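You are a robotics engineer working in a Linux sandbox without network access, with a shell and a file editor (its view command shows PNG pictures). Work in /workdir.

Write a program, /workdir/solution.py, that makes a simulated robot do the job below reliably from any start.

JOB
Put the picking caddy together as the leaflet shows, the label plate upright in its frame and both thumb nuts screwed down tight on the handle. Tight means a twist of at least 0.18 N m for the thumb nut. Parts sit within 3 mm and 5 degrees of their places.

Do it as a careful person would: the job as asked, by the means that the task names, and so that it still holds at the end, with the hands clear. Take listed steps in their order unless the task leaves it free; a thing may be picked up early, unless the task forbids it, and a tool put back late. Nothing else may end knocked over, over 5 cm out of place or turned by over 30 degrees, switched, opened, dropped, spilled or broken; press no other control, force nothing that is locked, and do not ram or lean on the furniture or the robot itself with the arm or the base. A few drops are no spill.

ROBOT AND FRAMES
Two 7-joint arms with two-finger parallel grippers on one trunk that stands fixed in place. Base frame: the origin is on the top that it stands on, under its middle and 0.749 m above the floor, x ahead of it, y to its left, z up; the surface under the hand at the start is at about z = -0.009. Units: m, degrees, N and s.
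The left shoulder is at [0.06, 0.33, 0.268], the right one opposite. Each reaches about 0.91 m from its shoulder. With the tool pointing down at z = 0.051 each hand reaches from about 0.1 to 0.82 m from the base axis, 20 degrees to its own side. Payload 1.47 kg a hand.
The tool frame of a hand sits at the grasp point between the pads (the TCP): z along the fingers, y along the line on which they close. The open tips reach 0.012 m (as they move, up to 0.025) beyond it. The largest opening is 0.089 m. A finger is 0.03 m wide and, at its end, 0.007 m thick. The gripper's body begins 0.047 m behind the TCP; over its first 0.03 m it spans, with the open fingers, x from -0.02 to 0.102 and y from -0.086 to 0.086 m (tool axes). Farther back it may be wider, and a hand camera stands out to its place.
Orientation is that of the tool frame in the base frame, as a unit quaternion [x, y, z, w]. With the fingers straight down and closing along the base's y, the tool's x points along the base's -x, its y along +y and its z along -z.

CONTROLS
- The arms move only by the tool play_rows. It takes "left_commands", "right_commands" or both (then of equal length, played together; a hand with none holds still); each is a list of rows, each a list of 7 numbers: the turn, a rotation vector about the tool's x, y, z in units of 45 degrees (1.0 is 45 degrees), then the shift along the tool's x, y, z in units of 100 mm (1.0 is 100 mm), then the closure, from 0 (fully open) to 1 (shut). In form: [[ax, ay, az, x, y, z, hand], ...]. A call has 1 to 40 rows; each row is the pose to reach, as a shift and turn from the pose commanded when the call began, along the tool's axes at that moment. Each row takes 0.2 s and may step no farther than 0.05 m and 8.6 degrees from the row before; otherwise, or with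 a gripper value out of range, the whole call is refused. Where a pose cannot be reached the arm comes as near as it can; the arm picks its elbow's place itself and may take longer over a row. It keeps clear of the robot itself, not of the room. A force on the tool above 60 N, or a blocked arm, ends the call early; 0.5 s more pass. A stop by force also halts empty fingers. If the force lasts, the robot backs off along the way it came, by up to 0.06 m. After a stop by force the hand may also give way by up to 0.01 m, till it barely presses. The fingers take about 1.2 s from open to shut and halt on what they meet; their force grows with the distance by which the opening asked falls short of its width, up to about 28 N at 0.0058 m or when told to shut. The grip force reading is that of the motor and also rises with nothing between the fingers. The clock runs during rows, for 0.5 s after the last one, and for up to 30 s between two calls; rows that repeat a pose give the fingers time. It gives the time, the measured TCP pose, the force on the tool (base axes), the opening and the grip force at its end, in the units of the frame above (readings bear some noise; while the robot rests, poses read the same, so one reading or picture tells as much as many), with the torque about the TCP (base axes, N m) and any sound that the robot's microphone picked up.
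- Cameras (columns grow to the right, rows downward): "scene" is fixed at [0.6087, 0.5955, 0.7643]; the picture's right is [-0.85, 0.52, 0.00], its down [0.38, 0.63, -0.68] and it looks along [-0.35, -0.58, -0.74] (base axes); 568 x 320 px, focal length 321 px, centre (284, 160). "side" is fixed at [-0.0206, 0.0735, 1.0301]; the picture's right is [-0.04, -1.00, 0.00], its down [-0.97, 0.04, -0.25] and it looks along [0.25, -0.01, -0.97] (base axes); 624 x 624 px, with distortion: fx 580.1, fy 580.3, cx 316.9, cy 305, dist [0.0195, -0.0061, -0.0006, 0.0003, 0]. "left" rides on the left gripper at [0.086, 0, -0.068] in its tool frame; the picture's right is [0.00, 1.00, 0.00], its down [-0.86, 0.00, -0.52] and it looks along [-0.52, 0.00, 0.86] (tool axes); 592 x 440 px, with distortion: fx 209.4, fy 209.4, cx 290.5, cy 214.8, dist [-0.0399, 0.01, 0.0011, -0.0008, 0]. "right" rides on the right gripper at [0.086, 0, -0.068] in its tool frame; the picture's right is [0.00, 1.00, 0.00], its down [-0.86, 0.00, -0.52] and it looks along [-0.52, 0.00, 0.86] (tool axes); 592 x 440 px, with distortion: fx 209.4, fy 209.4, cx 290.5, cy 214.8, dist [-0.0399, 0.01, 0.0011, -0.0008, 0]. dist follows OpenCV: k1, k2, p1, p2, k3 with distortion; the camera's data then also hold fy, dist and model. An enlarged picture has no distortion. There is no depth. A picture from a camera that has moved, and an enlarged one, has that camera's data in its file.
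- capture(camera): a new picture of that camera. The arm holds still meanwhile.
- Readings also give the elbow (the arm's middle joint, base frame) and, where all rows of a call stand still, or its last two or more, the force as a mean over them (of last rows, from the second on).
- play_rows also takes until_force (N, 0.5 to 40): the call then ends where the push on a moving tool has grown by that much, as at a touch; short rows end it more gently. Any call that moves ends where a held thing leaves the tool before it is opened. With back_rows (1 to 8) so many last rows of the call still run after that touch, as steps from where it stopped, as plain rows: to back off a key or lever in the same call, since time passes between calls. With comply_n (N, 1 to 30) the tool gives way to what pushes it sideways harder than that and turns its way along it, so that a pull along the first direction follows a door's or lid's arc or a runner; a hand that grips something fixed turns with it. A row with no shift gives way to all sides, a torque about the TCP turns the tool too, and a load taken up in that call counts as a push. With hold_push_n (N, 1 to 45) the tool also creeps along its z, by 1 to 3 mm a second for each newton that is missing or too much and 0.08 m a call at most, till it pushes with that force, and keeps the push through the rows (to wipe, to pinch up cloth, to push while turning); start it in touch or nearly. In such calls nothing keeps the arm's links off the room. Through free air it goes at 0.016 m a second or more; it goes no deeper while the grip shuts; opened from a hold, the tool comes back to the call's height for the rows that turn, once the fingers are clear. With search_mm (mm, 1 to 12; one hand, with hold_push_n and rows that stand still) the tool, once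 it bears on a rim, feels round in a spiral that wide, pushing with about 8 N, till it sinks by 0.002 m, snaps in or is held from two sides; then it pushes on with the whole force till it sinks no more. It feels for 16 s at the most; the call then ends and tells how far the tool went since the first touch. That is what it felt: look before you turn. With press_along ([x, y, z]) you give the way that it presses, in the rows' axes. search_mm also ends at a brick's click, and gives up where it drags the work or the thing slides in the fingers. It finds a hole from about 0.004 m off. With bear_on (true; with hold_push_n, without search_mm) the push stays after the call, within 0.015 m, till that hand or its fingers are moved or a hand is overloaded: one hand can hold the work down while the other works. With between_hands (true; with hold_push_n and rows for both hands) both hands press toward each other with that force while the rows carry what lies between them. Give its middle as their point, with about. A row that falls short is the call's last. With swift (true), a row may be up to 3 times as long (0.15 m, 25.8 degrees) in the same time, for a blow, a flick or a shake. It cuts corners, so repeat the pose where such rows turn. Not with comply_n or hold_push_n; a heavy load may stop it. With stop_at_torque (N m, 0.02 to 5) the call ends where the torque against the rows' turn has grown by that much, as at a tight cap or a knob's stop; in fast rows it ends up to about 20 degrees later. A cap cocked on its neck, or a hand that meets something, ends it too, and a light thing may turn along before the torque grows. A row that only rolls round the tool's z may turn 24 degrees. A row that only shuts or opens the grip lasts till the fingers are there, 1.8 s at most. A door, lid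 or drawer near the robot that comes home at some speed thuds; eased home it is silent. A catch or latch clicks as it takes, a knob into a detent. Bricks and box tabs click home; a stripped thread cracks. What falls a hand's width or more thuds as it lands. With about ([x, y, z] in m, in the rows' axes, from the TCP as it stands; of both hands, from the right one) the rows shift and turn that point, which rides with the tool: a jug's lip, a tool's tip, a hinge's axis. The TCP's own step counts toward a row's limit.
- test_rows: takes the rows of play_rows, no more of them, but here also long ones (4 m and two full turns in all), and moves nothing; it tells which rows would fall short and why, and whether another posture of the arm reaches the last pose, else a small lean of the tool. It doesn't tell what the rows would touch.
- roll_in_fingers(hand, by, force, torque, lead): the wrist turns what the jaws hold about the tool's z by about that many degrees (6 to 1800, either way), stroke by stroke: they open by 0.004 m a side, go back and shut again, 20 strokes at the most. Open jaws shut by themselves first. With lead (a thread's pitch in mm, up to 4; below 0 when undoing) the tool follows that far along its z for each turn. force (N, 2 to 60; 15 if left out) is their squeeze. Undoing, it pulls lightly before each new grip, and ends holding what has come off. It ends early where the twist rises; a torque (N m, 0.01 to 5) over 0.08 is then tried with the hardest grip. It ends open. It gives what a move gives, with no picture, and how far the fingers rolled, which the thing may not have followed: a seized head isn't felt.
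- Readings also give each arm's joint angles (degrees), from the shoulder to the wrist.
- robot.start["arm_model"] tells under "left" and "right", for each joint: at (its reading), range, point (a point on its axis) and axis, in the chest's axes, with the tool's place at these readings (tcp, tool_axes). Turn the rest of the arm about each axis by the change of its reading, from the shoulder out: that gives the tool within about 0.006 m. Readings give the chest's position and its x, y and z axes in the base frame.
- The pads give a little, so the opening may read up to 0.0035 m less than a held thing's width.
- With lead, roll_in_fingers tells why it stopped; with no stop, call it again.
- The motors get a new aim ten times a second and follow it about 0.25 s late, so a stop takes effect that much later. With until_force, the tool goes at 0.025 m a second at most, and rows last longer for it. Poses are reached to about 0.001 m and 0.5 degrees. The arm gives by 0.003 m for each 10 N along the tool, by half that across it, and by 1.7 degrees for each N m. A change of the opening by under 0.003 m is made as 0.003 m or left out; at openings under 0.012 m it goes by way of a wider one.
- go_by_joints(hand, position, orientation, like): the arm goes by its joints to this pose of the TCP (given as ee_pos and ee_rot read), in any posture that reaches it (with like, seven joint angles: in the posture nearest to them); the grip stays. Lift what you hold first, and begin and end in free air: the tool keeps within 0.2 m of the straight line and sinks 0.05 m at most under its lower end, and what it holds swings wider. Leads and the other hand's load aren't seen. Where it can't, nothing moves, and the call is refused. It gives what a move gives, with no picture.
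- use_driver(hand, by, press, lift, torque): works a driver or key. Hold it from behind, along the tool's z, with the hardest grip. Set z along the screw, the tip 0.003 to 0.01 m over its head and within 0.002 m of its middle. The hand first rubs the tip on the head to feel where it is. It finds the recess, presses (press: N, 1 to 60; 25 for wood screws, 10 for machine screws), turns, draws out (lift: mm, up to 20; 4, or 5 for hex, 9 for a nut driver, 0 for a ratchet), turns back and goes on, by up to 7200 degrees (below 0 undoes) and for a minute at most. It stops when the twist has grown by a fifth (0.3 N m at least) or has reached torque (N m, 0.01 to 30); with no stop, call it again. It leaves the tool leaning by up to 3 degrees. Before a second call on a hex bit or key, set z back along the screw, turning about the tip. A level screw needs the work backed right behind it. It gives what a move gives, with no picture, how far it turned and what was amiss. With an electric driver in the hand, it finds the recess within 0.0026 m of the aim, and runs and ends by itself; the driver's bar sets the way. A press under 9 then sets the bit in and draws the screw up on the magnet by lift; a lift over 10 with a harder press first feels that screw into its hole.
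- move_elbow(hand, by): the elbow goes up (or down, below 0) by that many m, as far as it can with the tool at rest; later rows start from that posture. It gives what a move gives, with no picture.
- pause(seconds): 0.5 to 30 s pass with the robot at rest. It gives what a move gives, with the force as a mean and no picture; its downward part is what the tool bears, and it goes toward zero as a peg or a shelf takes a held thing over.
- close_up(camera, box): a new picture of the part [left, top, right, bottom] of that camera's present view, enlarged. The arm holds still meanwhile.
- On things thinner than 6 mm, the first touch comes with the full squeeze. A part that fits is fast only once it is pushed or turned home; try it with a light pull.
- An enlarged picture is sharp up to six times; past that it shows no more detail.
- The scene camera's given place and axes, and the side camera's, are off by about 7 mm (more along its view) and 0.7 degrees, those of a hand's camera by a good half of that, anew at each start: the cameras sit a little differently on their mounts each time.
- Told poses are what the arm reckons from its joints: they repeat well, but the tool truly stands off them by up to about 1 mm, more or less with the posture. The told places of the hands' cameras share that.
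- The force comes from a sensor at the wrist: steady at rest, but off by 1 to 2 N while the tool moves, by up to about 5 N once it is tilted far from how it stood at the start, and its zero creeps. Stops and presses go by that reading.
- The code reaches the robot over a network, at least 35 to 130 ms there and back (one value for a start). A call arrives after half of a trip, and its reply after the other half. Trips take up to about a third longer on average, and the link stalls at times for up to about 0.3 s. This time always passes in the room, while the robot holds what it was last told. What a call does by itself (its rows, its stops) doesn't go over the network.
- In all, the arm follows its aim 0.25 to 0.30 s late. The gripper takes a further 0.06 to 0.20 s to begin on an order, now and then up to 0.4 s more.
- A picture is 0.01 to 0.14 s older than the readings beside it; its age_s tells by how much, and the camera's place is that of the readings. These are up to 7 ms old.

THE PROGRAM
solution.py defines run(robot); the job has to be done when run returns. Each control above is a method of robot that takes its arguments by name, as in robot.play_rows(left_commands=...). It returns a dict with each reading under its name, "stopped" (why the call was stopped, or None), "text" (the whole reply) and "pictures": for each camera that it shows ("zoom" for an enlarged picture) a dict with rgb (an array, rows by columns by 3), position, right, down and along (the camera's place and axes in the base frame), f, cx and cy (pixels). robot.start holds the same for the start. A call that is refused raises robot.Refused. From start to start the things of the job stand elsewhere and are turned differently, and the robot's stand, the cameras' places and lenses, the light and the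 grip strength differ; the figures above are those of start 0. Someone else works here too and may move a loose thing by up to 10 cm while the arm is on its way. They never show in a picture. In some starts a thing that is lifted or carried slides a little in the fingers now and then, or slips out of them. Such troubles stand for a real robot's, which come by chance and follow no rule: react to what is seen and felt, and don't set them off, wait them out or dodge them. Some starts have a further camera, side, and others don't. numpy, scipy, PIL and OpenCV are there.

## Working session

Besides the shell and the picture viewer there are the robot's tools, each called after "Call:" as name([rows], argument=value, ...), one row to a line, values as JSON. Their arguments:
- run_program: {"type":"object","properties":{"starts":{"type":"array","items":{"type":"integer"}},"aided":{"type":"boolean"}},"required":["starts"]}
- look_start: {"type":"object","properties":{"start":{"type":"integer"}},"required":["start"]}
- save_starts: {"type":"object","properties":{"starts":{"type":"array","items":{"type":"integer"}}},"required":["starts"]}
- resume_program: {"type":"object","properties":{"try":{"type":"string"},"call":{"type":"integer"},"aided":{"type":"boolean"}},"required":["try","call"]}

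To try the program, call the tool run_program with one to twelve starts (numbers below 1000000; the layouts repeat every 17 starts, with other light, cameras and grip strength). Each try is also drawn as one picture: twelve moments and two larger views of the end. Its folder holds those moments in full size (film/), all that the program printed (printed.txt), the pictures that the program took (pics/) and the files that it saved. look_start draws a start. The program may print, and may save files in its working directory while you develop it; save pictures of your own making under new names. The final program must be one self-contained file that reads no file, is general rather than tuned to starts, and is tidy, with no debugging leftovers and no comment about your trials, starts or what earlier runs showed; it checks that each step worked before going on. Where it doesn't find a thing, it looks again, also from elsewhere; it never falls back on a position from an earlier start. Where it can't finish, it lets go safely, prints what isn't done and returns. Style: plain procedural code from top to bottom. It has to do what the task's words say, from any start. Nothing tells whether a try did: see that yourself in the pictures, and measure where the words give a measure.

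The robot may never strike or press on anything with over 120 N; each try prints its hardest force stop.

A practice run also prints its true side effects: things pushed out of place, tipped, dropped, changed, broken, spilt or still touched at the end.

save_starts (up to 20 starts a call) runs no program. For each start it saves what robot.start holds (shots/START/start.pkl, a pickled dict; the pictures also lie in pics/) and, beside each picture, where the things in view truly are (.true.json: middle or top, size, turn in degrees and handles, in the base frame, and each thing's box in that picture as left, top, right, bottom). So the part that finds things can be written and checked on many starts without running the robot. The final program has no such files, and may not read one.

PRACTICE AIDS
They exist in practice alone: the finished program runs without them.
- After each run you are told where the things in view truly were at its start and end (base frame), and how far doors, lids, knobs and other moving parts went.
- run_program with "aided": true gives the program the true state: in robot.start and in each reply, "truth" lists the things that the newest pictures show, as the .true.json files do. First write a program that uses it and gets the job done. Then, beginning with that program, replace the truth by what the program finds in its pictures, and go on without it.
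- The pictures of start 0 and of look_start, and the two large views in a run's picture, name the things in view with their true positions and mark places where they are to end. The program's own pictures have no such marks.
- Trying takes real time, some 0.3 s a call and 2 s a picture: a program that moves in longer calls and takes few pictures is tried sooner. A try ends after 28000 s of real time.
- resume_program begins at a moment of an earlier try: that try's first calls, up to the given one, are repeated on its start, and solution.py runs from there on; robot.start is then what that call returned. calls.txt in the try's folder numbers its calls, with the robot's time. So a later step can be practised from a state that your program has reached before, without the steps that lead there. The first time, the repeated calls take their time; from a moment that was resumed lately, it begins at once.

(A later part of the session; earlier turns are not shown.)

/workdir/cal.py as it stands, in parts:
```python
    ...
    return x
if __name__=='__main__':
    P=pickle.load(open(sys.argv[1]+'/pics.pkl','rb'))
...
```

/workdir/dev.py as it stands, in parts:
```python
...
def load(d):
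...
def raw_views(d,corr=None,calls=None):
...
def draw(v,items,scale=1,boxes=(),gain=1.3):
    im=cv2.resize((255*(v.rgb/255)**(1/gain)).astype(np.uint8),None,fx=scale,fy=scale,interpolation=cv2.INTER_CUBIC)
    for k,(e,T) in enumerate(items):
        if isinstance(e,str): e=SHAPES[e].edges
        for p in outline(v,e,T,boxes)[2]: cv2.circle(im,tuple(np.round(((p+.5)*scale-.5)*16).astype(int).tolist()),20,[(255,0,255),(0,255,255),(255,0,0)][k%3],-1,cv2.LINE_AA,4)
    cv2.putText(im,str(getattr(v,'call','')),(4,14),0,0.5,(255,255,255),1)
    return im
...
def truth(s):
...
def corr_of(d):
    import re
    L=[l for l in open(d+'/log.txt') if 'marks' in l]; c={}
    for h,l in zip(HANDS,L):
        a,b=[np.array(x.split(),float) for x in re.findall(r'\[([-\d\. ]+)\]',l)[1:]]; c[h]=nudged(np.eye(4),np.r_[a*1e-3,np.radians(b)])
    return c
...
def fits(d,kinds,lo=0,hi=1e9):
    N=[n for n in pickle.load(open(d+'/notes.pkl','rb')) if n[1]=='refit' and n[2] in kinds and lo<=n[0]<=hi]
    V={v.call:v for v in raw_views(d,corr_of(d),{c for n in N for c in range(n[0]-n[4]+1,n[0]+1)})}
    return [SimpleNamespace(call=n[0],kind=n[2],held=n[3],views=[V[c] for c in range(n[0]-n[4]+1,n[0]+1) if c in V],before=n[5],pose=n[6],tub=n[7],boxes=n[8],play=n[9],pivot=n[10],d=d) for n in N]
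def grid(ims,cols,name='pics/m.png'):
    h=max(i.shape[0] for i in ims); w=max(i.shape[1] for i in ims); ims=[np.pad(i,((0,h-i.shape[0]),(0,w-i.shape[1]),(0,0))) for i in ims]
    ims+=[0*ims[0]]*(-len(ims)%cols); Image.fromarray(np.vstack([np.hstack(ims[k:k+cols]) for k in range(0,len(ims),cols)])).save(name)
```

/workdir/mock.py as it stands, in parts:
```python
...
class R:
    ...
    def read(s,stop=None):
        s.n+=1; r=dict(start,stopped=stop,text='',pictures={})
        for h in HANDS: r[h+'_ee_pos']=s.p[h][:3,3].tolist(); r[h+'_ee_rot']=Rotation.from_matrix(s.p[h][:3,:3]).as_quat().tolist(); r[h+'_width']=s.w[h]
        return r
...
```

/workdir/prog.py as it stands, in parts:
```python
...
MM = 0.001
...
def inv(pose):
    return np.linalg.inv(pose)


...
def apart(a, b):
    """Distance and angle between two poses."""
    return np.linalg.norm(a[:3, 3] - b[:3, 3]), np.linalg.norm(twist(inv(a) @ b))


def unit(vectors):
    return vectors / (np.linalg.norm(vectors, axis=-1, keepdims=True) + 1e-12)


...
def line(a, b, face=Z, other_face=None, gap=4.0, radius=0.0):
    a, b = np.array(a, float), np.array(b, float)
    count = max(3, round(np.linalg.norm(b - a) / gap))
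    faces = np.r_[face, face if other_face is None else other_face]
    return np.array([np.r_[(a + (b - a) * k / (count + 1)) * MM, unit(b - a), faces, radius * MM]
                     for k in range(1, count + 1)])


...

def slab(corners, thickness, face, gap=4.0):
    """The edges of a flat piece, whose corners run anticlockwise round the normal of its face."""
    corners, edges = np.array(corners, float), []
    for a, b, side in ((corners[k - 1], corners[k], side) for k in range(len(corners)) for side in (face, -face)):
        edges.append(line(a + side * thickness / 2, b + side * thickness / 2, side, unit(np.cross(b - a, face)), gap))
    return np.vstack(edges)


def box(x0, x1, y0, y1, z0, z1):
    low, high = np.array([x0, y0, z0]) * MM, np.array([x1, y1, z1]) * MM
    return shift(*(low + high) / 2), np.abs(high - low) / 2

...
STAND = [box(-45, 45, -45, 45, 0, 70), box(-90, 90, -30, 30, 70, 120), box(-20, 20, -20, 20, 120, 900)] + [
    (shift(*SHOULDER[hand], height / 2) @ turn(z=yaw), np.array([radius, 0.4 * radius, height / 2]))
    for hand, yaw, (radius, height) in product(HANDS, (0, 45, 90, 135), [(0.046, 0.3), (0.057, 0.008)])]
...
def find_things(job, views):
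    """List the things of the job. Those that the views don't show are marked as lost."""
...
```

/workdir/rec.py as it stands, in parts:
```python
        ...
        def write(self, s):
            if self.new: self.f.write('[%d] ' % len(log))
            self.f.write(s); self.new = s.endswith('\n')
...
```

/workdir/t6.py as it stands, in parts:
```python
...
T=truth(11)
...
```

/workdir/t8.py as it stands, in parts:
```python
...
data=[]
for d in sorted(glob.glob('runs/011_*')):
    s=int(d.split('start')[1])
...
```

View /workdir/start0/pics/000_side.png

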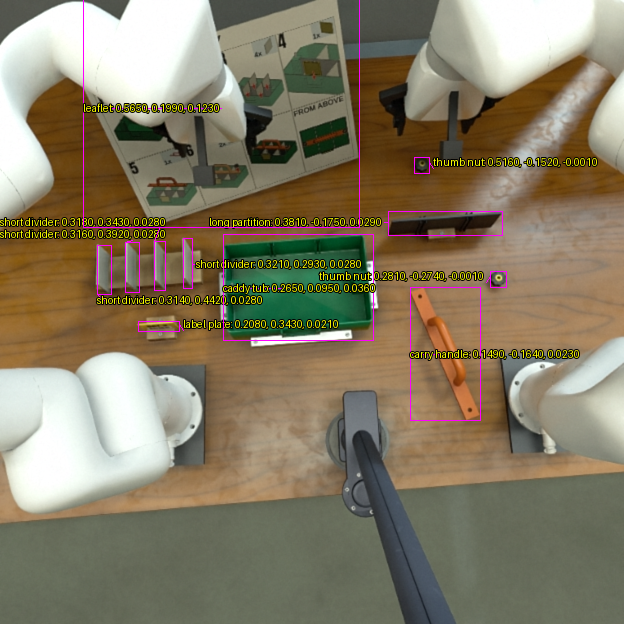

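```bash
cd /workdir && ls runs/014_start0 runs/014_start0/film && cat src_v1/20_shapes.py | sed -n 1,200p | grep -n -A14 "def plate"; cat runs/014_start0/log.txt | cut -c1-170 | head -90
```

```text
runs/014_start0:
calls.txt
film
film.png
log.txt
notes.pkl
pics
printed.txt
rec.pkl
solution.py

runs/014_start0/film:
00_0s.png
01_37s.png
02_59s.png
03_85s.png
04_138s.png
05_166s.png
06_214s.png
07_258s.png
08_332s.png
09_454s.png
10_581s.png
11_765s.png
90:def plate_shape(length, thickness, height, colour, bite):
91-    return SimpleNamespace(
92-        top=height * MM, width=thickness * MM, opening=18 * MM, bite=bite * MM,
93-        edges=block(length, thickness, height, 5), size=np.array([length, thickness, height]) * MM,
94-        boxes=[box(-length / 2, length / 2, -thickness / 2, thickness / 2, 0, height)],
95-        level=height * MM, foot=5 * MM, period=180, colour=colour,
96-        spots=np.array(list(product(np.linspace(-0.42, 0.42, 7) * length, [0], [height - 2, height - 5]))) * MM)
97-
98-
99-SHAPES = {
100-    "tub": SimpleNamespace(
101-        edges=tub_edges(), level=70 * MM, foot=0, period=180, colour="green",
102-        boxes=[box(-80, -77, -125, 125, 0, 70), box(77, 80, -125, 125, 0, 70), box(-80, 80, -125, -122, 0, 70),
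103-               box(-80, 80, 122, 125, 0, 70), box(-12, 12, -122, -99, 0, 71), box(-12, 12, 99, 122, 0, 71),
104-               box(-3, 3, -113, -107, 71, 90), box(-3, 3, 107, 113, 71, 90), box(-87, -80, -35, 35, 30, 64),
[35] marks 344 [-2.5  0.5 -3.8] [ 0.13 -0.45 -0.18]
[66] marks 388 [ 3.5  0.8 -2.3] [-0.39  0.26 -0.24]
[66] found tub [ 0.2685  0.0968 -0.0114] 2.5 
[66] found leaflet [ 0.5644  0.2006 -0.0082] -72.0 
[66] found divider [ 0.3133  0.4438 -0.0038] 2.4 
[66] found divider [ 0.3198  0.2949 -0.0024] 3.7 
[66] found divider [ 0.3176  0.3442 -0.003 ] 3.2 
[66] found divider [ 0.3155  0.3939 -0.0011] 3.0 
[66] found label [ 0.2072  0.3439 -0.0052] 93.4 
[66] found partition [ 0.3804 -0.1733 -0.0029] 92.5 
[66] found handle [ 0.1483 -0.1623 -0.0093] 18.8 
[66] found nut [ 0.2805 -0.2716 -0.0083] 9.0 
[66] found nut [ 0.516  -0.149  -0.0092] -2.9 
[66] table -0.0086 [-2.8  0.4 -0.2  1.2  0.6  2.5 -1.6  0.6 -0.8  0.3 -0.7]
[70]  plan partition right seat0.0 [  0.36  26.06   0.06 246.46  -0.    -0.  ] [  0.48  63.97   0.06 208.54   0.    -0.  ] 1 0.004 [ 0.  0. 67.]
[74]   refit partition  2 [ 3.  -0.1 -0. ] [-0.   0.  -0.1] 0.76 0.93
[76]   gripped 0.004 [0.0, 0.0, 0.4] [ 0.4 -0.   0.2]
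[82]   refit tub  4 [-0.  -0.9 -0. ] [0. 0. 0.] 0.64 0.95
[85]   refit partition held 3 [0. 0. 0.] [-0.  0. -0.] 0.61 0.92
[86]   spy hover [1.1 0.5 0.6] tilt 0 in tub [  0.7   3.  127.6]
[87]   down [ 0.1 -0.6 63.7] [-0.4, 0.1, -0.9] [-0.02, -0.04, 0.01]
[88]    play stopped in row 10 (right hand): it sank and bears again, or is held from two sides; the commanded pose is now the measured one 64.1 1.6 [-0.4, -0.1, 0.2] 0.0
[88]   feel [-2.5 -0.6 -0.4] ['clock: 152.7', 'the right tool went since the first touch: [-0.0003, 0.0005, -0.0627]', 'stopped in row 10 (right hand): it sank and bears 
[89]   spy in [1.7 0.9 0.5] tilt 0 in tub [ 1.5 -0.  36.6]
[93]   refit partition  2 [ 0.  -0.8 -3. ] [0.  0.  0.1] 0.75 0.91
[100]  plan partition left seat0.3 [  0.31 -48.19   0.06 140.83   0.    -0.  ] [  0.31 -48.3    0.06 140.85   0.    -0.  ] 1 0.004 [ 0.  0. 67.]
[104]   refit partition  2 [ 3.  -0.3  0. ] [ 0.  -0.   0.1] 0.84 0.5
[104] SETBACK partition it is not where it was
[117] SETBACK partition it is nowhere to be seen
[121]  plan divider left seat0.0 [  0.26  -7.69   0.06 191.39   0.    -0.  ] [  0.37 -47.65   0.06 230.19   0.    -0.  ] 1 0.003 [ 0.  0. 64.]
[124]   refit divider  1 [ 0.  -1.8  0. ] [-0.   0.   1.2] 0.63 0.93
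[126]   gripped 0.0028 [0.5, 0.4, -0.5] [-0.1 -0.1  0.7]
[130]   refit tub  2 [ 1.3  0.2 -0. ] [-0.   0.   0.3] 0.46 0.89
[132]   refit divider held 2 [-0.   0.1 -0. ] [-0. -0. -0.] 0.88 0.53
[133]   spy hover [0.4 1.  0.5] tilt 0 in tub [ 38.1 -43.2 126.6]
[134]   down [ 0.2 -0.1 63.2] [-0.1, 0.7, -0.5] [-0.07, 0.07, 0.0]
[135]    play stopped in row 10 (left hand): it sank and bears again, or is held from two sides; the commanded pose is now the measured one 63.6 0.7 [0.3, 0.8, 0.0] 0.002
[135]   feel [ 0.  -1.7 -0.4] ['clock: 224.9', 'the left tool went since the first touch: [-0.0002, -0.0005, -0.0638]', 'stopped in row 10 (left hand): it sank and bears 
[136]   spy in [0.4 0.8 0. ] tilt 0 in tub [ 40.1 -44.3  35.6]
[139]   refit divider  1 [ 0.  -1.6 -1.4] [0.  0.  0.3] 0.81 0.93
[139] DONE divider
[142]  plan divider left seat0.1 [  0.26   3.16   0.06 180.01  -0.    -0.  ] [  0.33 -58.19   0.06 241.08  -0.     0.  ] 1 0.003 [ 0.  0. 64.]
[145]   refit divider  1 [-0.7 -1.2 -0. ] [-0.   0.   0.7] 0.68 0.93
[147]   gripped 0.0028 [0.5, 0.4, -0.7] [-0.1 -0.2  0. ]
[153]   refit tub  4 [-0.2  0.1 -0. ] [ 0.   0.  -0.2] 0.47 0.96
[155]   refit divider held 2 [0.  0.5 0. ] [-0.  0. -0.] 0.79 0.86
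[156]   spy hover [-0.2  0.4  0.9] tilt 0 in tub [-38.6 -42.5 127.6]
[157]   down [-0.4 -0.5 -0.1] [0.4, 0.6, 0.1] [-0.09, 0.05, 0.01]
[158]   spy in [-0.4  1.   0.3] tilt 0 in tub [-40.6 -43.4  35.6]
[161]   refit divider  1 [-0.  -0.2  1.4] [ 0. -0. -0.] 0.63 0.93
[161] DONE divider
[164]  plan divider left seat0.0 [  0.26  14.04   0.06 168.93  -0.    -0.  ] [  0.31 -37.53   0.06 220.21  -0.     0.  ] 1 0.003 [ 0.  0. 64.]
[167]   refit divider  1 [-0.4 -1.1  0. ] [-0.   0.   0.4] 0.67 0.93
[169]   gripped 0.0028 [0.5, 0.6, -0.7] [-0.3 -0.3 -0.2]
[173]   refit tub  2 [ 0.9 -0.8  0. ] [0. 0. 0.] 0.48 0.9
[175]   refit divider held 2 [-0.   0.1 -0. ] [-0.  0. -0.] 0.87 0.53
[176]   spy hover [-0.   0.7  0.4] tilt 0 in tub [ 38.6  42.7 127.6]
[177]   down [ 0.6 -1.2 63.8] [0.7, 0.6, -0.8] [-0.09, 0.11, 0.01]
[178]    play stopped in row 10 (left hand): it sank and bears again, or is held from two sides; the commanded pose is now the measured one 63.9 0.6 [0.4, 0.6, 0.4] 0.002
[178]   feel [-1.2 -0.6 -0.1] ['clock: 280.5', 'the left tool went since the first touch: [-0.0018, 0.0005, -0.0637]', 'stopped in row 10 (left hand): it sank and bears a
[179]   spy in [-0.1  0.5  0.3] tilt 0 in tub [38.5 40.7 35.6]
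[182]   refit divider  1 [ 0.  -0.6 -0.4] [0.  0.  0.4] 0.87 0.93
[182] DONE divider
[185]  plan divider left seat0.1 [  0.28  24.2    0.06 158.2    0.    -0.  ] [  0.26 -49.03   0.06 231.76  -0.     0.  ] 1 0.003 [ 0.  0. 64.]
[188]   refit divider  1 [-1.9 -1.1 -0. ] [-0.   0.  -0.3] 0.75 0.93
[190]   gripped 0.0028 [0.3, 0.6, -0.6] [-0.  -0.3  0.8]
[196]   refit tub  4 [-0.7 -0.1 -0. ] [ 0.  -0.  -0.3] 0.5 0.96
[198]   refit divider held 2 [ 0.   0.3 -0. ] [-0.  0. -0.] 0.75 0.73
[199]   spy hover [-1.4  0.3  1.3] tilt 0 in tub [-40.   42.4 127.6]
[200]   down [ 1.  -0.3  0.2] [0.1, 0.7, 0.0] [-0.05, 0.01, 0.01]
[201]   spy in [-1.4  0.4  0.6] tilt 0 in tub [-40.   41.4  35.6]
[204]   refit divider  1 [-0.  -0.4  0. ] [ 0.  -0.   0.4] 0.6 0.93
[204] DONE divider
[211]  plan label left seat6.3 [  0.15   7.01   0.06 266.36 -29.95  -1.76] [  0.27 -62.3    0.09 154.77  29.97   1.29] 3 0.003 [ 0.  0. 50.]
[214]   refit label  1 [ 1.4 -0.8  0. ] [0.  0.  0.9] 0.66 0.91
[216]   gripped 0.0028 [0.2, 0.6, -0.6] [ 0.2 -0.5  0. ]
[222]   refit tub  3 [-0.2  0.6 -0. ] [-0.   0.   0.1] 0.7 0.94
[223]   refit label held 1 [ 0.   0.2 -0. ] [-0. -0. -0.] 0.65 0.86
[224]   spy hover [0.7 0.1 0.3] tilt 0 in tub [-82.7  -1.2 118.6]
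[225]   down [0.6 0.4 0.2] [0.3, 0.5, -0.2] [-0.03, 0.06, 0.03]
[226]   spy in [0.  0.3 0.7] tilt 0 in tub [-82.7  -0.2  58.6]
[229]   refit label  1 [-0.   0.8 -0.3] [-0.  -0.  -0.3] 0.82 0.93
[229] DONE label
[233]  plan handle left seat1.4 [  0.5  -79.83   0.06 278.68  -0.     0.  ] [  0.31 -48.15   0.13 140.76   0.     0.  ] 1 0.016 [ 0.  0. 64.]
[237]   refit handle  2 [-0.4 -1.4  0. ] [-0. -0.  0.] 0.56 0.82
[239]   gripped 0.016 [0.3, 0.3, -0.6] [-0.5  0.6 -0.4]
[245]   refit tub  4 [-0.5 -0.2 -0. ] [-0.   0.  -0.1] 0.65 0.95
[249]   refit handle held 4 [-0.   0.  -1.6] [-0.1  0.1 -0.1] 0.54 0.84
[250]   spy hover [ 1.  -0.2  0.8] tilt 0 in tub [ -0.1  -0.7 148.6]
[251]   down [0.4 0.9 0.7] [0.1, 0.5, 0.3] [-0.07, 0.01, 0.02]
```

```bash
cd /workdir && grep -n -A16 "^def block" src_v1/20_shapes.py; cat t9.py t10.py t12.py; cat > t13.py <<'E'
from dev import *
F=fits('runs/014_start0',('partition','divider','label','tub'),0,140)+fits('runs/014_start0',('label',))
ims=[draw(v,[(f.kind,f.pose)],0.6 if v.rgb.shape[1]>500 else 1,f.boxes) for f in F for v in f.views[:2]]
print([(f.call,f.kind,f.views[0].rgb.shape) for f in F])
grid(ims[:20],4)
E
python3 t13.py
```

```text
29:def block(length, width, height, chamfer=0.0, gap=4.0):
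30-    """The edges of a block that stands on the origin, less its chamfered lower corners."""
31-    x, y, edges = length / 2, width / 2, []
32-    for s in (-1, 1):
33-        edges += [line((-x, s * y, height), (x, s * y, height), Z, s * Y, gap),
34-                  line((s * x, -y, height), (s * x, y, height), Z, s * X, gap / 2),
35-                  line((chamfer - x, s * y, 0), (x - chamfer, s * y, 0), -Z, s * Y, gap)]
36-        if height > 10:
37-            edges += [line((e * x, s * y, chamfer), (e * x, s * y, height), e * X, s * Y, gap) for e in (-1, 1)]
38-    return np.vstack(edges)
39-
40-
41-def box(x0, x1, y0, y1, z0, z1):
42-    low, high = np.array([x0, y0, z0]) * MM, np.array([x1, y1, z1]) * MM
43-    return shift(*(low + high) / 2), np.abs(high - low) / 2
44-
45-
from dev import *
import cal
from orth import ortho
P=pickle.load(open('runs/006_start11/pics.pkl','rb')); F=pickle.load(open('fix11.pkl','rb'))
d='runs/011_start4'; N=[n for n in pickle.load(open(d+'/notes.pkl','rb')) if n[1]=='refit']
T=truth(4); tub=[n[6] for n in N if n[2]=='tub'][0]; tub[2,3]=T['nut'][0][2,3]
R=refits(d,['divider','label','partition','tub'])
def edges_of(b):
    c,h=b; e=block(*(2*h/MM),gap=2); e[:,2]-=h[2]; e[:,:3]=placed(c,e[:,:3]); return e
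ims=[]
for r in [r for r in R if r.kind!='tub' and r.prev!='tub'][:6:1]:
    if r.kind=='divider' and len(ims)>2: continue
    ims.append(draw(r.views[0],[(edges_of(box(-20,20,-17,17,-5,14)),r.pose)],0.8,gain=1.6))
V=raw_views(d,corr_of(d),range(1,47))
rails=[box(-97, -81, -95, 95, 0, 20), box(81, 97, -95, 95, 0, 20),box(-50, 50, -142, -126, 0, 20), box(-50, 50, 126, 142, 0, 20)]
for r in [r for r in R if r.kind=='tub' and r.prev in('nut','label')]:
    for v in r.views[:2]: ims.append(draw(v,[(np.vstack([edges_of(b) for b in rails]),r.pose)],0.8,gain=1.6))
sheet(ims[:8],'pics/m.png',1910)
from dev import *
for s in (0,4,6,9,11,15):
    d='runs/011_start%d'%s; R=refits(d,('tub','nut','handle','label','divider','partition'))
    z=R[0].tub[2,3]; out={}
    for r in R:
        sh=SHAPES[r.kind]; p=r.before.copy()
        if r.kind=='tub':
            p=R[0].tub; q,sup=fit(sh.edges,p,r.views,leeway(2,2,0,0,0,.5),r.boxes)
            out.setdefault('tub',[]).append('%s:%s%.2f'%(r.prev[:1],((inv(p)@q)[:2,3]*1e3).round(1),sup))
        else:
            q,sup=max((fit(sh.edges,p@turn(z=a),r.views,leeway(3,3,0,0,0,4),r.boxes) for a in ((0,15,30) if r.kind=='nut' else (0,))),key=lambda e:e[1])
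            out.setdefault(r.kind,[]).append('%s%.2f'%(((inv(p)@q)[:2,3]*1e3).round(1),sup) if r.kind in('nut','handle') else '%.2f'%sup)
    print(s)
    for k,v in out.items(): print('  ',k,' '.join(v))
from dev import *
import re,collections
for s,lo,hi in ((9,430,462),(3,406,598),(5,455,488)):
    c=collections.Counter(n[2]+' '+re.sub(r'row[ \d,]+','',n[4])[22:100].split('short by')[0]+' '+str(round(float(re.search(r'by ([\d.]+) m',n[4]).group(1)),2)) for n in pickle.load(open('runs/014_start%d/notes.pkl'%s,'rb')) if n[1]=='reach' and lo<=n[0]<=hi)
    print(s,c.most_common(8))
ims=[]
for s,lo,hi in ((0,121,135),(16,649,664)):
    r=fits('runs/014_start%d'%s,('tub',),lo,hi)[0]; print(len(r.views))
    ims+=[draw(v,[('tub',r.pose)],1,r.boxes) for v in r.views]
grid(ims[:6],2)
[(74, 'partition', (444, 592, 3)), (82, 'tub', (444, 592, 3)), (85, 'partition', (444, 592, 3)), (93, 'partition', (444, 592, 3)), (104, 'partition', (444, 592, 3)), (124, 'divider', (444, 592, 3)), (130, 'tub', (444, 592, 3)), (132, 'divider', (444, 592, 3)), (139, 'divider', (444, 592, 3)), (214, 'label', (444, 592, 3)), (223, 'label', (444, 592, 3)), (229, 'label', (444, 592, 3))]
```

View /workdir/pics/m.png

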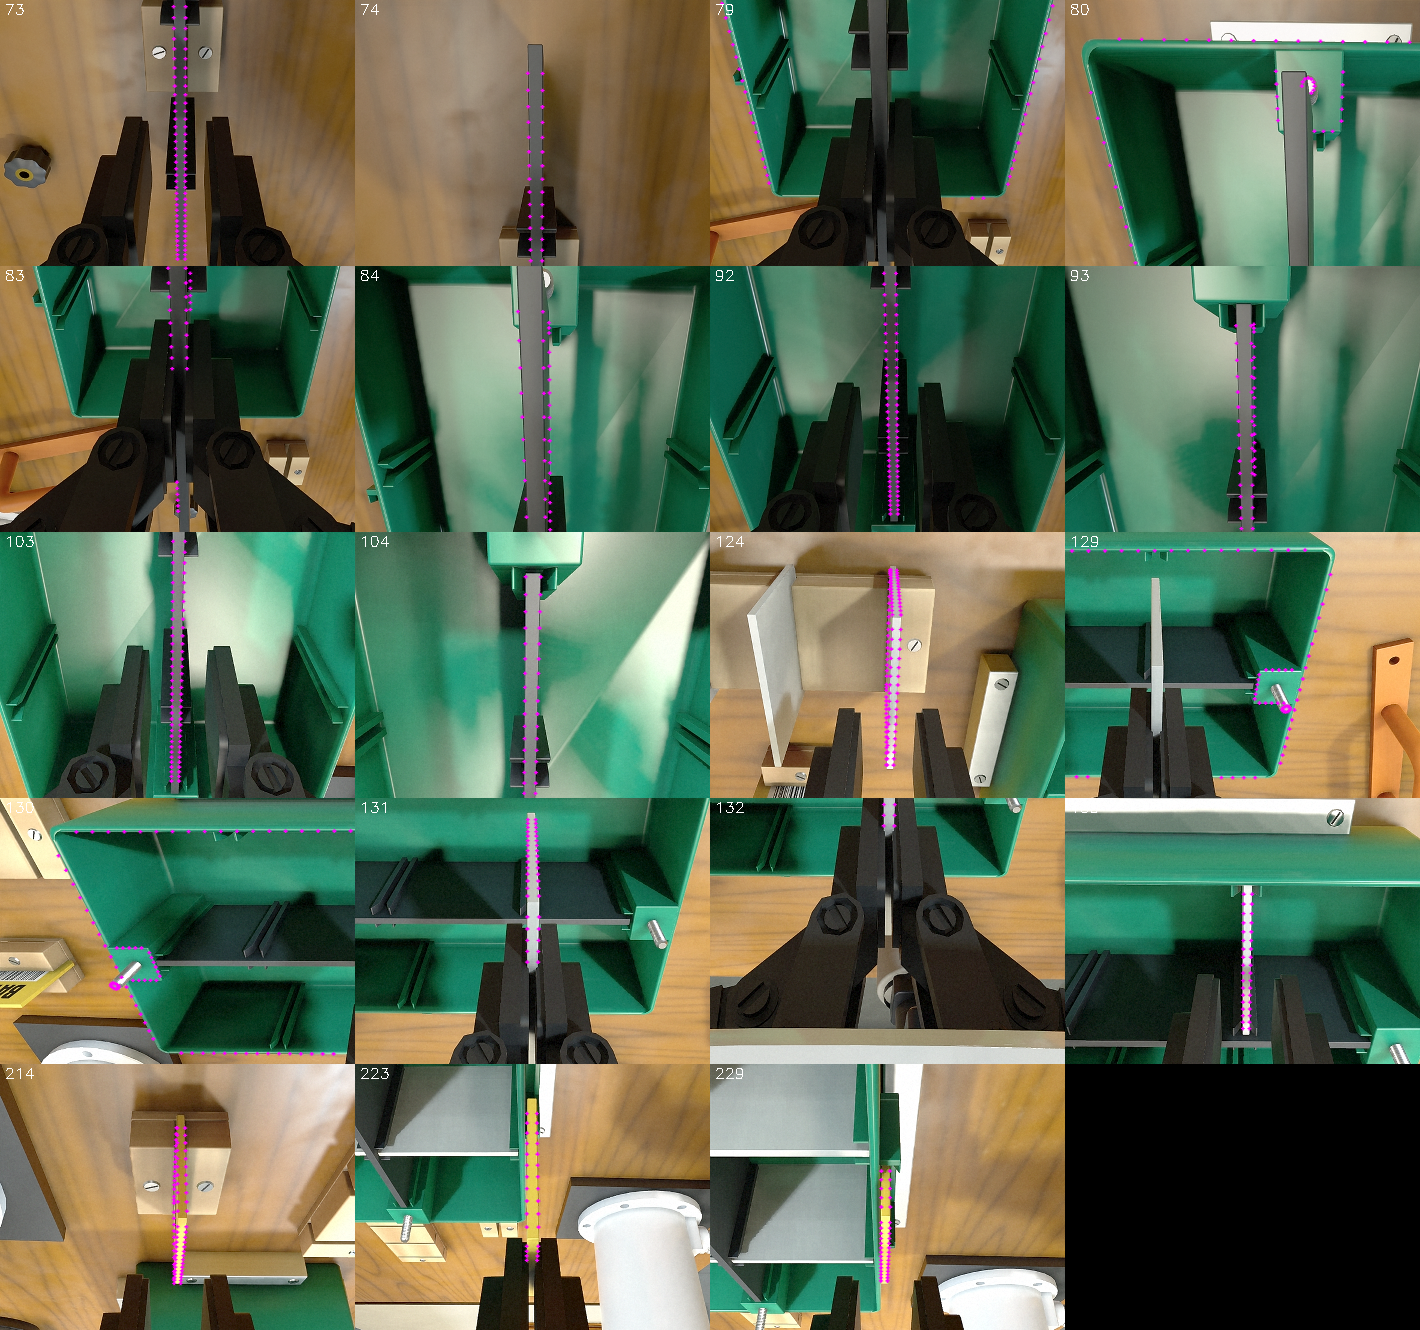

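```bash
cd /workdir && python3 - <<'E'
import re
p='src/20_shapes.py'; s=open(p).read()
old=s[s.index('def slab'):s.index('def box')]
new='''def slab(corners, thickness, face, gap=4.0):
    """The edges of a flat piece, whose corners run anticlockwise round the normal of its face."""
    corners, half, edges = np.array(corners, float), face * thickness / 2, []
    rims = unit(np.cross(corners - np.roll(corners, 1, 0), face))
    for k, (a, b) in enumerate(zip(np.roll(corners, 1, 0), corners)):
        edges += [line(a + half, b + half, face, rims[k], gap), line(a - half, b - half, -face, rims[k], gap),
                  line(a - half, a + half, rims[k - 1], rims[k], gap)]
    return np.vstack(edges)


'''
s=s.replace(old,new); open(p,'w').write(s)
E
cat t6.py t5.py; cat > t14.py <<'E'
from dev import *
import prog as P, io, contextlib
def surveyviews(d):
    L=[int(l.split(']')[0][1:]) for l in open(d+'/log.txt') if 'marks' in l]
    return raw_views(d,corr_of(d),range(1,L[1]+1))
if __name__=='__main__':
  ds=sorted(glob.glob('runs/011_*')+glob.glob('runs/014_*'))[int(sys.argv[1])::2]
  for d in ds:
    s=int(d.split('start')[1]); T=truth(s); V=surveyviews(d)
    job=SimpleNamespace(table=-5*MM,fixtures=list(STAND),things=[]); t0=time.time()
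    with contextlib.redirect_stdout(io.StringIO()): find_things(job,V)
    out=[]
    for t in job.things:
        if t.lost: out.append(t.kind[:3]+' LOST'); continue
        if t.kind not in T or t.kind=='leaflet': continue
        g=min(T[t.kind],key=lambda g:apart(g,t.pose)[0]); e=(inv(g)@t.pose)
        out.append('%s%s'%(t.kind[:1],','.join('%.0f'%x for x in e[:3,3]*1e3)).replace('-0','0'))
    print(d[5:],len(V),round(time.time()-t0),' '.join(out),flush=True)
E
(python3 t14.py 0 > a.txt & sleep 3; python3 t14.py 1 > b.txt; wait); cat a.txt b.txt
```

```text
from dev import *
P=pickle.load(open('runs/006_start11/pics.pkl','rb')); F=pickle.load(open('fix11.pkl','rb'))
print(type(F), F.keys() if isinstance(F,dict) else len(F))
def mv(p):
    T=np.eye(4); T[:3,3],T[:3,:3]=p['pose']; v=make_view(p,T,p['width'],nudged(np.eye(4),F[p['hand']][:6])); v.call=p['tag']; return v
V=[mv(p) for p in P]
T=truth(11)
for tags in (['cal'],['mid','postL','postR','frame','far'],['midz','postLz','postRz','framez','farz']):
    p,s=fit(SHAPES['tub'].edges,T['tub'][0],[v for v in V if v.call in tags],leeway(5,5,3,0,0,3),[],(4,2,1,.7,.5)); print((inv(T['tub'][0])@p)[:3,3]*1e3,s)
Z=[v for v in V if v.call in ('midz','postLz','framez','framefrontz','lab1z')]
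sheet([draw(v,[('tub',p)],0.8,gain=1.6) for v in [Z[k] for k in (0,1,2,3,6,7,9,10,11,13,14,15)]],'pics/m.png',1910)
from dev import *
np.set_printoptions(precision=2)
for d in ['runs/007_start2']+sorted(glob.glob('runs/008_*')):
    corr=pickle.load(open(d+'/corr.pkl','rb')); V=raw_views(d,corr); s=int(d.split('start')[1]); T=truth(s)
    ty=T['tub'][0][1,3]; tz=T['nut'][0][2,3]
    for n,ts in T.items():
        if len(sys.argv)>1 and n not in sys.argv: continue
        t0=time.time(); prog.CANDIDATES.clear()
        r=find(SHAPES[n],V,(0.1,-0.5) if n=='tub' else (-0.05,ty-0.6),(0.5,0.5) if n=='tub' else (0.75,ty+0.5),-0.005 if n=='tub' else tz,STAND,len(ts))
        good=[c for c in prog.CANDIDATES if min(apart(c[0],t)[0] for t in ts)<0.007]; bad=[c for c in prog.CANDIDATES if min(apart(c[0],t)[0] for t in ts)>=0.007]
        ok=len(r)==len(ts) and all(min(apart(p,t)[0] for t in ts)<0.007 for p in r)
        b=max(bad,key=lambda c:c[2]*c[3]) if bad else None
        print(s,n,ok,np.min([c[1:] for c in good],0) if good else None,(np.array(b[1:]),round(min(apart(b[0],t)[0] for t in ts)*1e3)) if b else None,round(time.time()-t0,1))Traceback (most recent call last):
  File "/workdir/t14.py", line 17, in <module>
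    out.append('%s%s'%(t.kind[:1],','.join('%.0f'%x for x in e[:3,3]*1e3)).replace('-0','0'))
                      ^^^^^^^^^^^^^^^^^^^^^^^^^^^^^^^^^^^^^^^^^^^^^^^^^^^^^^^^^^^^
AttributeError: 'tuple' object has no attribute 'replace'
Traceback (most recent call last):
  File "/workdir/t14.py", line 17, in <module>
    out.append('%s%s'%(t.kind[:1],','.join('%.0f'%x for x in e[:3,3]*1e3)).replace('-0','0'))
                      ^^^^^^^^^^^^^^^^^^^^^^^^^^^^^^^^^^^^^^^^^^^^^^^^^^^^^^^^^^^^
AttributeError: 'tuple' object has no attribute 'replace'
```

```bash
cd /workdir && sed -i "s/out.append('%s%s'%(t.kind\[:1\],.*/out.append(t.kind[:1]+','.join('%d'%round(x) for x in e[:3,3]*1e3))/" t14.py && export OMP_NUM_THREADS=1 OPENBLAS_NUM_THREADS=1 && (python3 t14.py 0 > a.txt & sleep 3; python3 t14.py 1 > b.txt; wait); cat a.txt b.txt
```

```text
011_start0 18 18 t0,2,-3 d-1,1,0 d0,1,1 d-1,2,0 d0,2,1 l-1,0,-1 p-2,0,0 h0,-2,-1 n0,3,-1 n-2,2,0
011_start11 18 18 t0,0,-3 d1,1,1 d1,0,1 d1,1,1 d0,1,1 l-1,1,-1 p0,1,-1 h0,0,0 n0,0,0 n0,-1,0
011_start15 18 18 t1,1,-4 d1,1,-1 d0,1,-1 d-1,1,1 d0,1,0 l-1,0,-1 p0,0,-3 h0,0,-1 n0,-1,-1 n1,1,-1
011_start3 18 18 t0,0,-4 d0,0,0 d0,0,1 d0,0,-1 d0,0,1 l0,0,-1 p1,0,-2 h0,1,-1 n0,0,0 n1,0,0
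011_start5 18 18 t0,0,-3 d0,-1,1 d0,-1,1 d-1,0,2 d-1,0,2 l1,0,1 p0,0,-1 h0,0,0 n0,1,0 n0,0,-1
011_start7 18 18 t1,1,-3 d0,1,0 d0,1,0 d0,1,1 d0,1,1 l-1,1,-1 p-1,0,-1 h1,-1,-1 n-1,1,1 n0,-2,0
014_start0 18 18 t0,2,-2 d-1,2,1 d-1,2,0 d0,1,1 d0,2,3 l-1,0,0 p-2,0,0 h0,-2,0 n-2,2,1 n0,3,0
014_start14 18 19 t0,0,-2 d0,1,0 d0,1,1 d0,1,0 d0,1,1 l0,2,-1 p0,0,-1 h-1,0,0 n0,0,1 n1,0,0
014_start16 18 18 t0,0,-4 d0,1,1 d0,1,1 d0,1,1 d0,0,1 l-1,0,-1 p0,1,-2 h0,0,-1 n0,0,-1 n0,0,0
014_start5 18 18 t0,0,-2 d0,-1,1 d0,-1,1 d-1,0,2 d-1,0,2 l1,0,1 p0,0,-1 h0,0,0 n0,0,1 n0,0,1
014_start8 18 19 t0,0,-2 d0,1,0 d0,1,1 d0,1,1 d0,1,0 l-1,0,0 p0,0,-1 h0,0,-1 n0,0,0 n0,2,-3
011_start1 18 18 t0,1,-2 d0,0,1 d0,0,1 d0,0,1 d0,0,1 l0,-1,-1 p0,0,0 h0,0,0 n0,0,1 n0,1,0
011_start12 18 17 t0,0,-2 d0,0,1 d0,0,2 d0,0,2 d-1,1,2 l0,0,-1 p0,0,0 h0,0,0 n0,0,1 n0,0,1
011_start2 18 17 t1,0,-2 d0,0,2 d1,1,3 d1,1,2 d0,2,1 l-2,1,-1 p-1,-1,1 h-1,1,1 n0,1,2 n-1,-1,2
011_start4 18 18 t0,0,-3 d1,1,2 d0,0,2 d0,1,2 d0,1,2 l-1,0,0 p-1,0,0 h1,0,0 n0,0,1 n0,1,1
011_start6 18 18 t0,-1,-2 d0,-1,2 d-1,0,1 d0,0,2 d0,0,2 l1,-1,-1 p0,0,-1 h0,0,-1 n-1,0,1 n0,0,1
011_start9 18 17 t0,0,-2 d0,1,2 d0,1,2 d0,0,2 d0,1,2 l-2,0,-3 p0,0,1 h0,0,0 n1,0,1 n0,1,1
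014_start13 18 18 t-1,1,-5 d0,0,-1 d0,0,0 d0,0,0 d0,1,1 l-1,1,-1 p0,-1,-2 h0,0,-2 n0,1,-1 n1,0,-1
014_start15 18 18 t0,1,-3 d0,1,-1 d-1,1,1 d0,1,0 d0,2,1 l-1,0,-1 p0,0,-3 h1,-1,-1 n0,-1,-1 n1,1,-1
014_start3 18 18 t0,0,-4 d0,0,0 d0,0,1 d0,1,1 d0,0,-1 l0,0,-1 p1,0,-2 h0,1,-1 n0,0,0 n0,0,0
014_start6 18 18 t0,-1,-2 d0,-1,1 d0,-1,2 d0,0,2 d0,-1,2 l1,-1,-1 p0,0,-2 h0,0,-1 n-1,0,0 n0,0,0
014_start9 18 19 t0,0,-2 d-1,0,2 d0,1,2 d0,1,2 d0,1,2 l-2,0,-3 p0,0,0 h0,0,1 n1,0,2 n0,1,1
```

```bash
cd /workdir && grep -v "it sank\|feel" runs/014_start5/log.txt | cut -c1-200 | sed -n '3,14p;/plan handle/,$p' | head -70; python3 - <<'E'
import pickle
for n in pickle.load(open('runs/014_start5/notes.pkl','rb')):
    if n[1]=='reach' and 400<=n[0]<=470: print(n[0],n[2],n[3],n[4][:200])
E
```

```text
[66] found tub [ 0.2908  0.0843 -0.0062] 2.8 
[66] found leaflet [ 0.6079  0.0677 -0.0019] -71.0 
[66] found divider [0.3338 0.4311 0.0022] 2.5 
[66] found divider [0.339  0.3314 0.0024] 2.9 
[66] found divider [0.3414 0.2816 0.0031] 2.9 
[66] found divider [0.3364 0.3815 0.0031] 2.7 
[66] found label [0.2285 0.3309 0.0003] 93.3 
[66] found partition [ 0.4043 -0.1854 -0.0004] 92.9 
[66] found handle [ 0.3078 -0.2463 -0.0038] 108.1 
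[66] found nut [ 0.145  -0.0825 -0.0029] 4.2 
[66] found nut [ 0.0991 -0.2294 -0.0035] 16.6 
[66] table -0.0032 [-3.1  1.2  0.4  0.5  1.2  1.3 -1.5 -2.3 -0.6  0.3 -0.4]
[336]  plan handle left seat0.2 [  0.63 -66.73   0.06 174.82   0.     0.  ] [  0.34 -46.76   0.14 139.61  -0.     0.  ] 1 0.016 [ 0.  0. 64.]
[340]   refit handle  2 [-0.4  0.7  0. ] [0.  0.  0.1] 0.47 0.93
[342]   gripped 0.0161 [0.2, 0.4, 0.7] [-0.1 -0.6  0.7]
[348]   refit tub  4 [ 0.1 -0.2 -0. ] [-0.  -0.  -0.1] 0.44 0.95
[352]   refit handle held 4 [ 0.   0.  -1.6] [ 0.4 -0.2  0.1] 0.55 0.95
[353]   spy hover [0.7 0.2 2.1] tilt 0 in tub [  0.5  -0.9 145.2]
[354]   down [-0.7 -0.7  1. ] [-0.1, 0.6, 0.6] [-0.17, -0.02, 0.0]
[355]   spy in [0.1 0.2 1.8] tilt 0 in tub [  0.5  -0.9 103.2]
[359]   refit handle  2 [ 0.  -0.7  1. ] [ 0. -1.  0.] 0.56 0.93
[359] DONE handle
[366]  plan nut right table9.9 [  0.11  67.62   0.03 151.48 -18.92  23.28] [  0.32  40.47   0.03 117.03  11.48  27.72] 1 0.027 [ 0.  0. 16.]
[369]   refit nut  1 [-2.   0.4  0. ] [ 0.  -0.  -2.5] 0.66 0.92
[371]   gripped 0.0265 [0.3, 0.5, -0.6] [ 0.8 -0.4 -0.2]
[374]   down [0.7 0.3 2.5] [0.0, 0.5, -0.3] [-0.09, 0.01, 0.05]
[379]  plan nut right seat0.3 [  0.32  41.19   0.02 161.31   0.    -0.  ] [  0.39  52.09   0.1  198.14  -0.     0.  ] 1 0.027 [ 0.  0. 16.]
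[382]   refit nut  1 [-2.4 -2.5  0. ] [-0.  -0.   0.2] 0.75 0.92
[384]   gripped 0.0265 [0.3, 0.5, -0.3] [-0.2 -0.3 -0.3]
[390]   refit tub  4 [-0.3  0.5 -0. ] [ 0.  -0.  -0.2] 0.45 0.93
[391]   refit nut held 1 [ 0.  -0.2  0.4] [-0. -0. -0.] 0.78 0.92
[392]   spy hover [-0.1 -0.5  0.5] tilt 0 in tub [  -0.1 -110.4  122.2]
[393]   down [0.6 0.6 9.7] [0.1, 0.5, -0.6] [-0.09, -0.01, 0.0]
[394]    play  4.9 0.8 [-9.1, 8.0, 8.4] 0.0265 []
[395]   spy in [-0.1  0.1 -0. ] tilt 0 in tub [   1.9 -110.5   91.2]
[396]   roll ['fingers rolled: 1080.0', 'strokes: 7']
[397]   roll ['fingers rolled: 940.0', 'strokes: 6']
[398]   roll ['fingers rolled: 141.0', 'strokes: 3', 'stopped: the twist at the wrist rose to the torque asked for']
[401]   refit nut  1 [ 0.   0.  -0.5] [-0.   0.  -9.1] 0.22 0.92
[401] SETBACK nut it is not in its place
[414] SETBACK nut it is nowhere to be seen
[452]  plan nut right table6.9 [  0.26  71.05   0.02 180.64   0.    -0.  ] [  0.29  46.4    0.02 156.1    0.    -0.  ] 13 0.027 [ 0.  0. 16.]
[455]   refit nut  1 [-0.7 -0.2  0. ] [ 0.  -0.  -6.4] 0.75 0.92
[457]   gripped 0.0265 [-0.1, 0.5, -0.4] [ 0.3 -0.2  0.1]
[460]   down [-0.2  0.6 -0.1] [-0.5, 0.4, 1.3] [-0.11, -0.01, -0.01]
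[488]  plan nut right table7.2 [  0.29  46.4    0.02 156.1    0.    -0.  ] [  0.32  41.19   0.02 161.31   0.    -0.  ] 13 0.027 [ 0.  0. 16.]
[491]   refit nut  1 [-0.3  0.4  0. ] [-0.  -0.  -0.4] 0.75 0.92
[493]   gripped 0.0265 [-0.1, 0.4, -0.4] [-0.7  0.2 -0.3]
[496]   down [-0.   0.1  0.1] [0.0, 0.6, -0.3] [-0.09, -0.01, 0.01]
[541]  plan nut right table6.9 [  0.32  41.19   0.02 161.31   0.    -0.  ] [  0.32  41.19   0.02 206.31   0.    -0.  ] 15 0.027 [ 0.  0. 16.]
[544]   refit nut  1 [ 0.3 -0.3  0. ] [-0. -0. -0.] 0.75 0.92
[546]   gripped 0.0265 [-0.1, 0.6, -0.6] [0.2 0.2 0.3]
[549]   down [ 0.5  0.5 -0.5] [0.2, 0.6, -0.8] [-0.08, 0.0, -0.01]
[594]  plan nut right table6.9 [  0.32  41.19   0.02 161.31   0.    -0.  ] [  0.52  39.52   0.02 207.98   0.    -0.  ] 15 0.027 [ 0.  0. 16.]
[597]   refit nut  1 [-1.  -0.5  0. ] [-0.  -0.  -0.1] 0.75 0.92
[599]   gripped 0.0265 [0.0, 0.6, -0.5] [-0.4  0.  -0.4]
[602]   down [ 0.4  0.6 -0.3] [-0.3, 0.5, -0.3] [-0.1, -0.04, -0.01]
```

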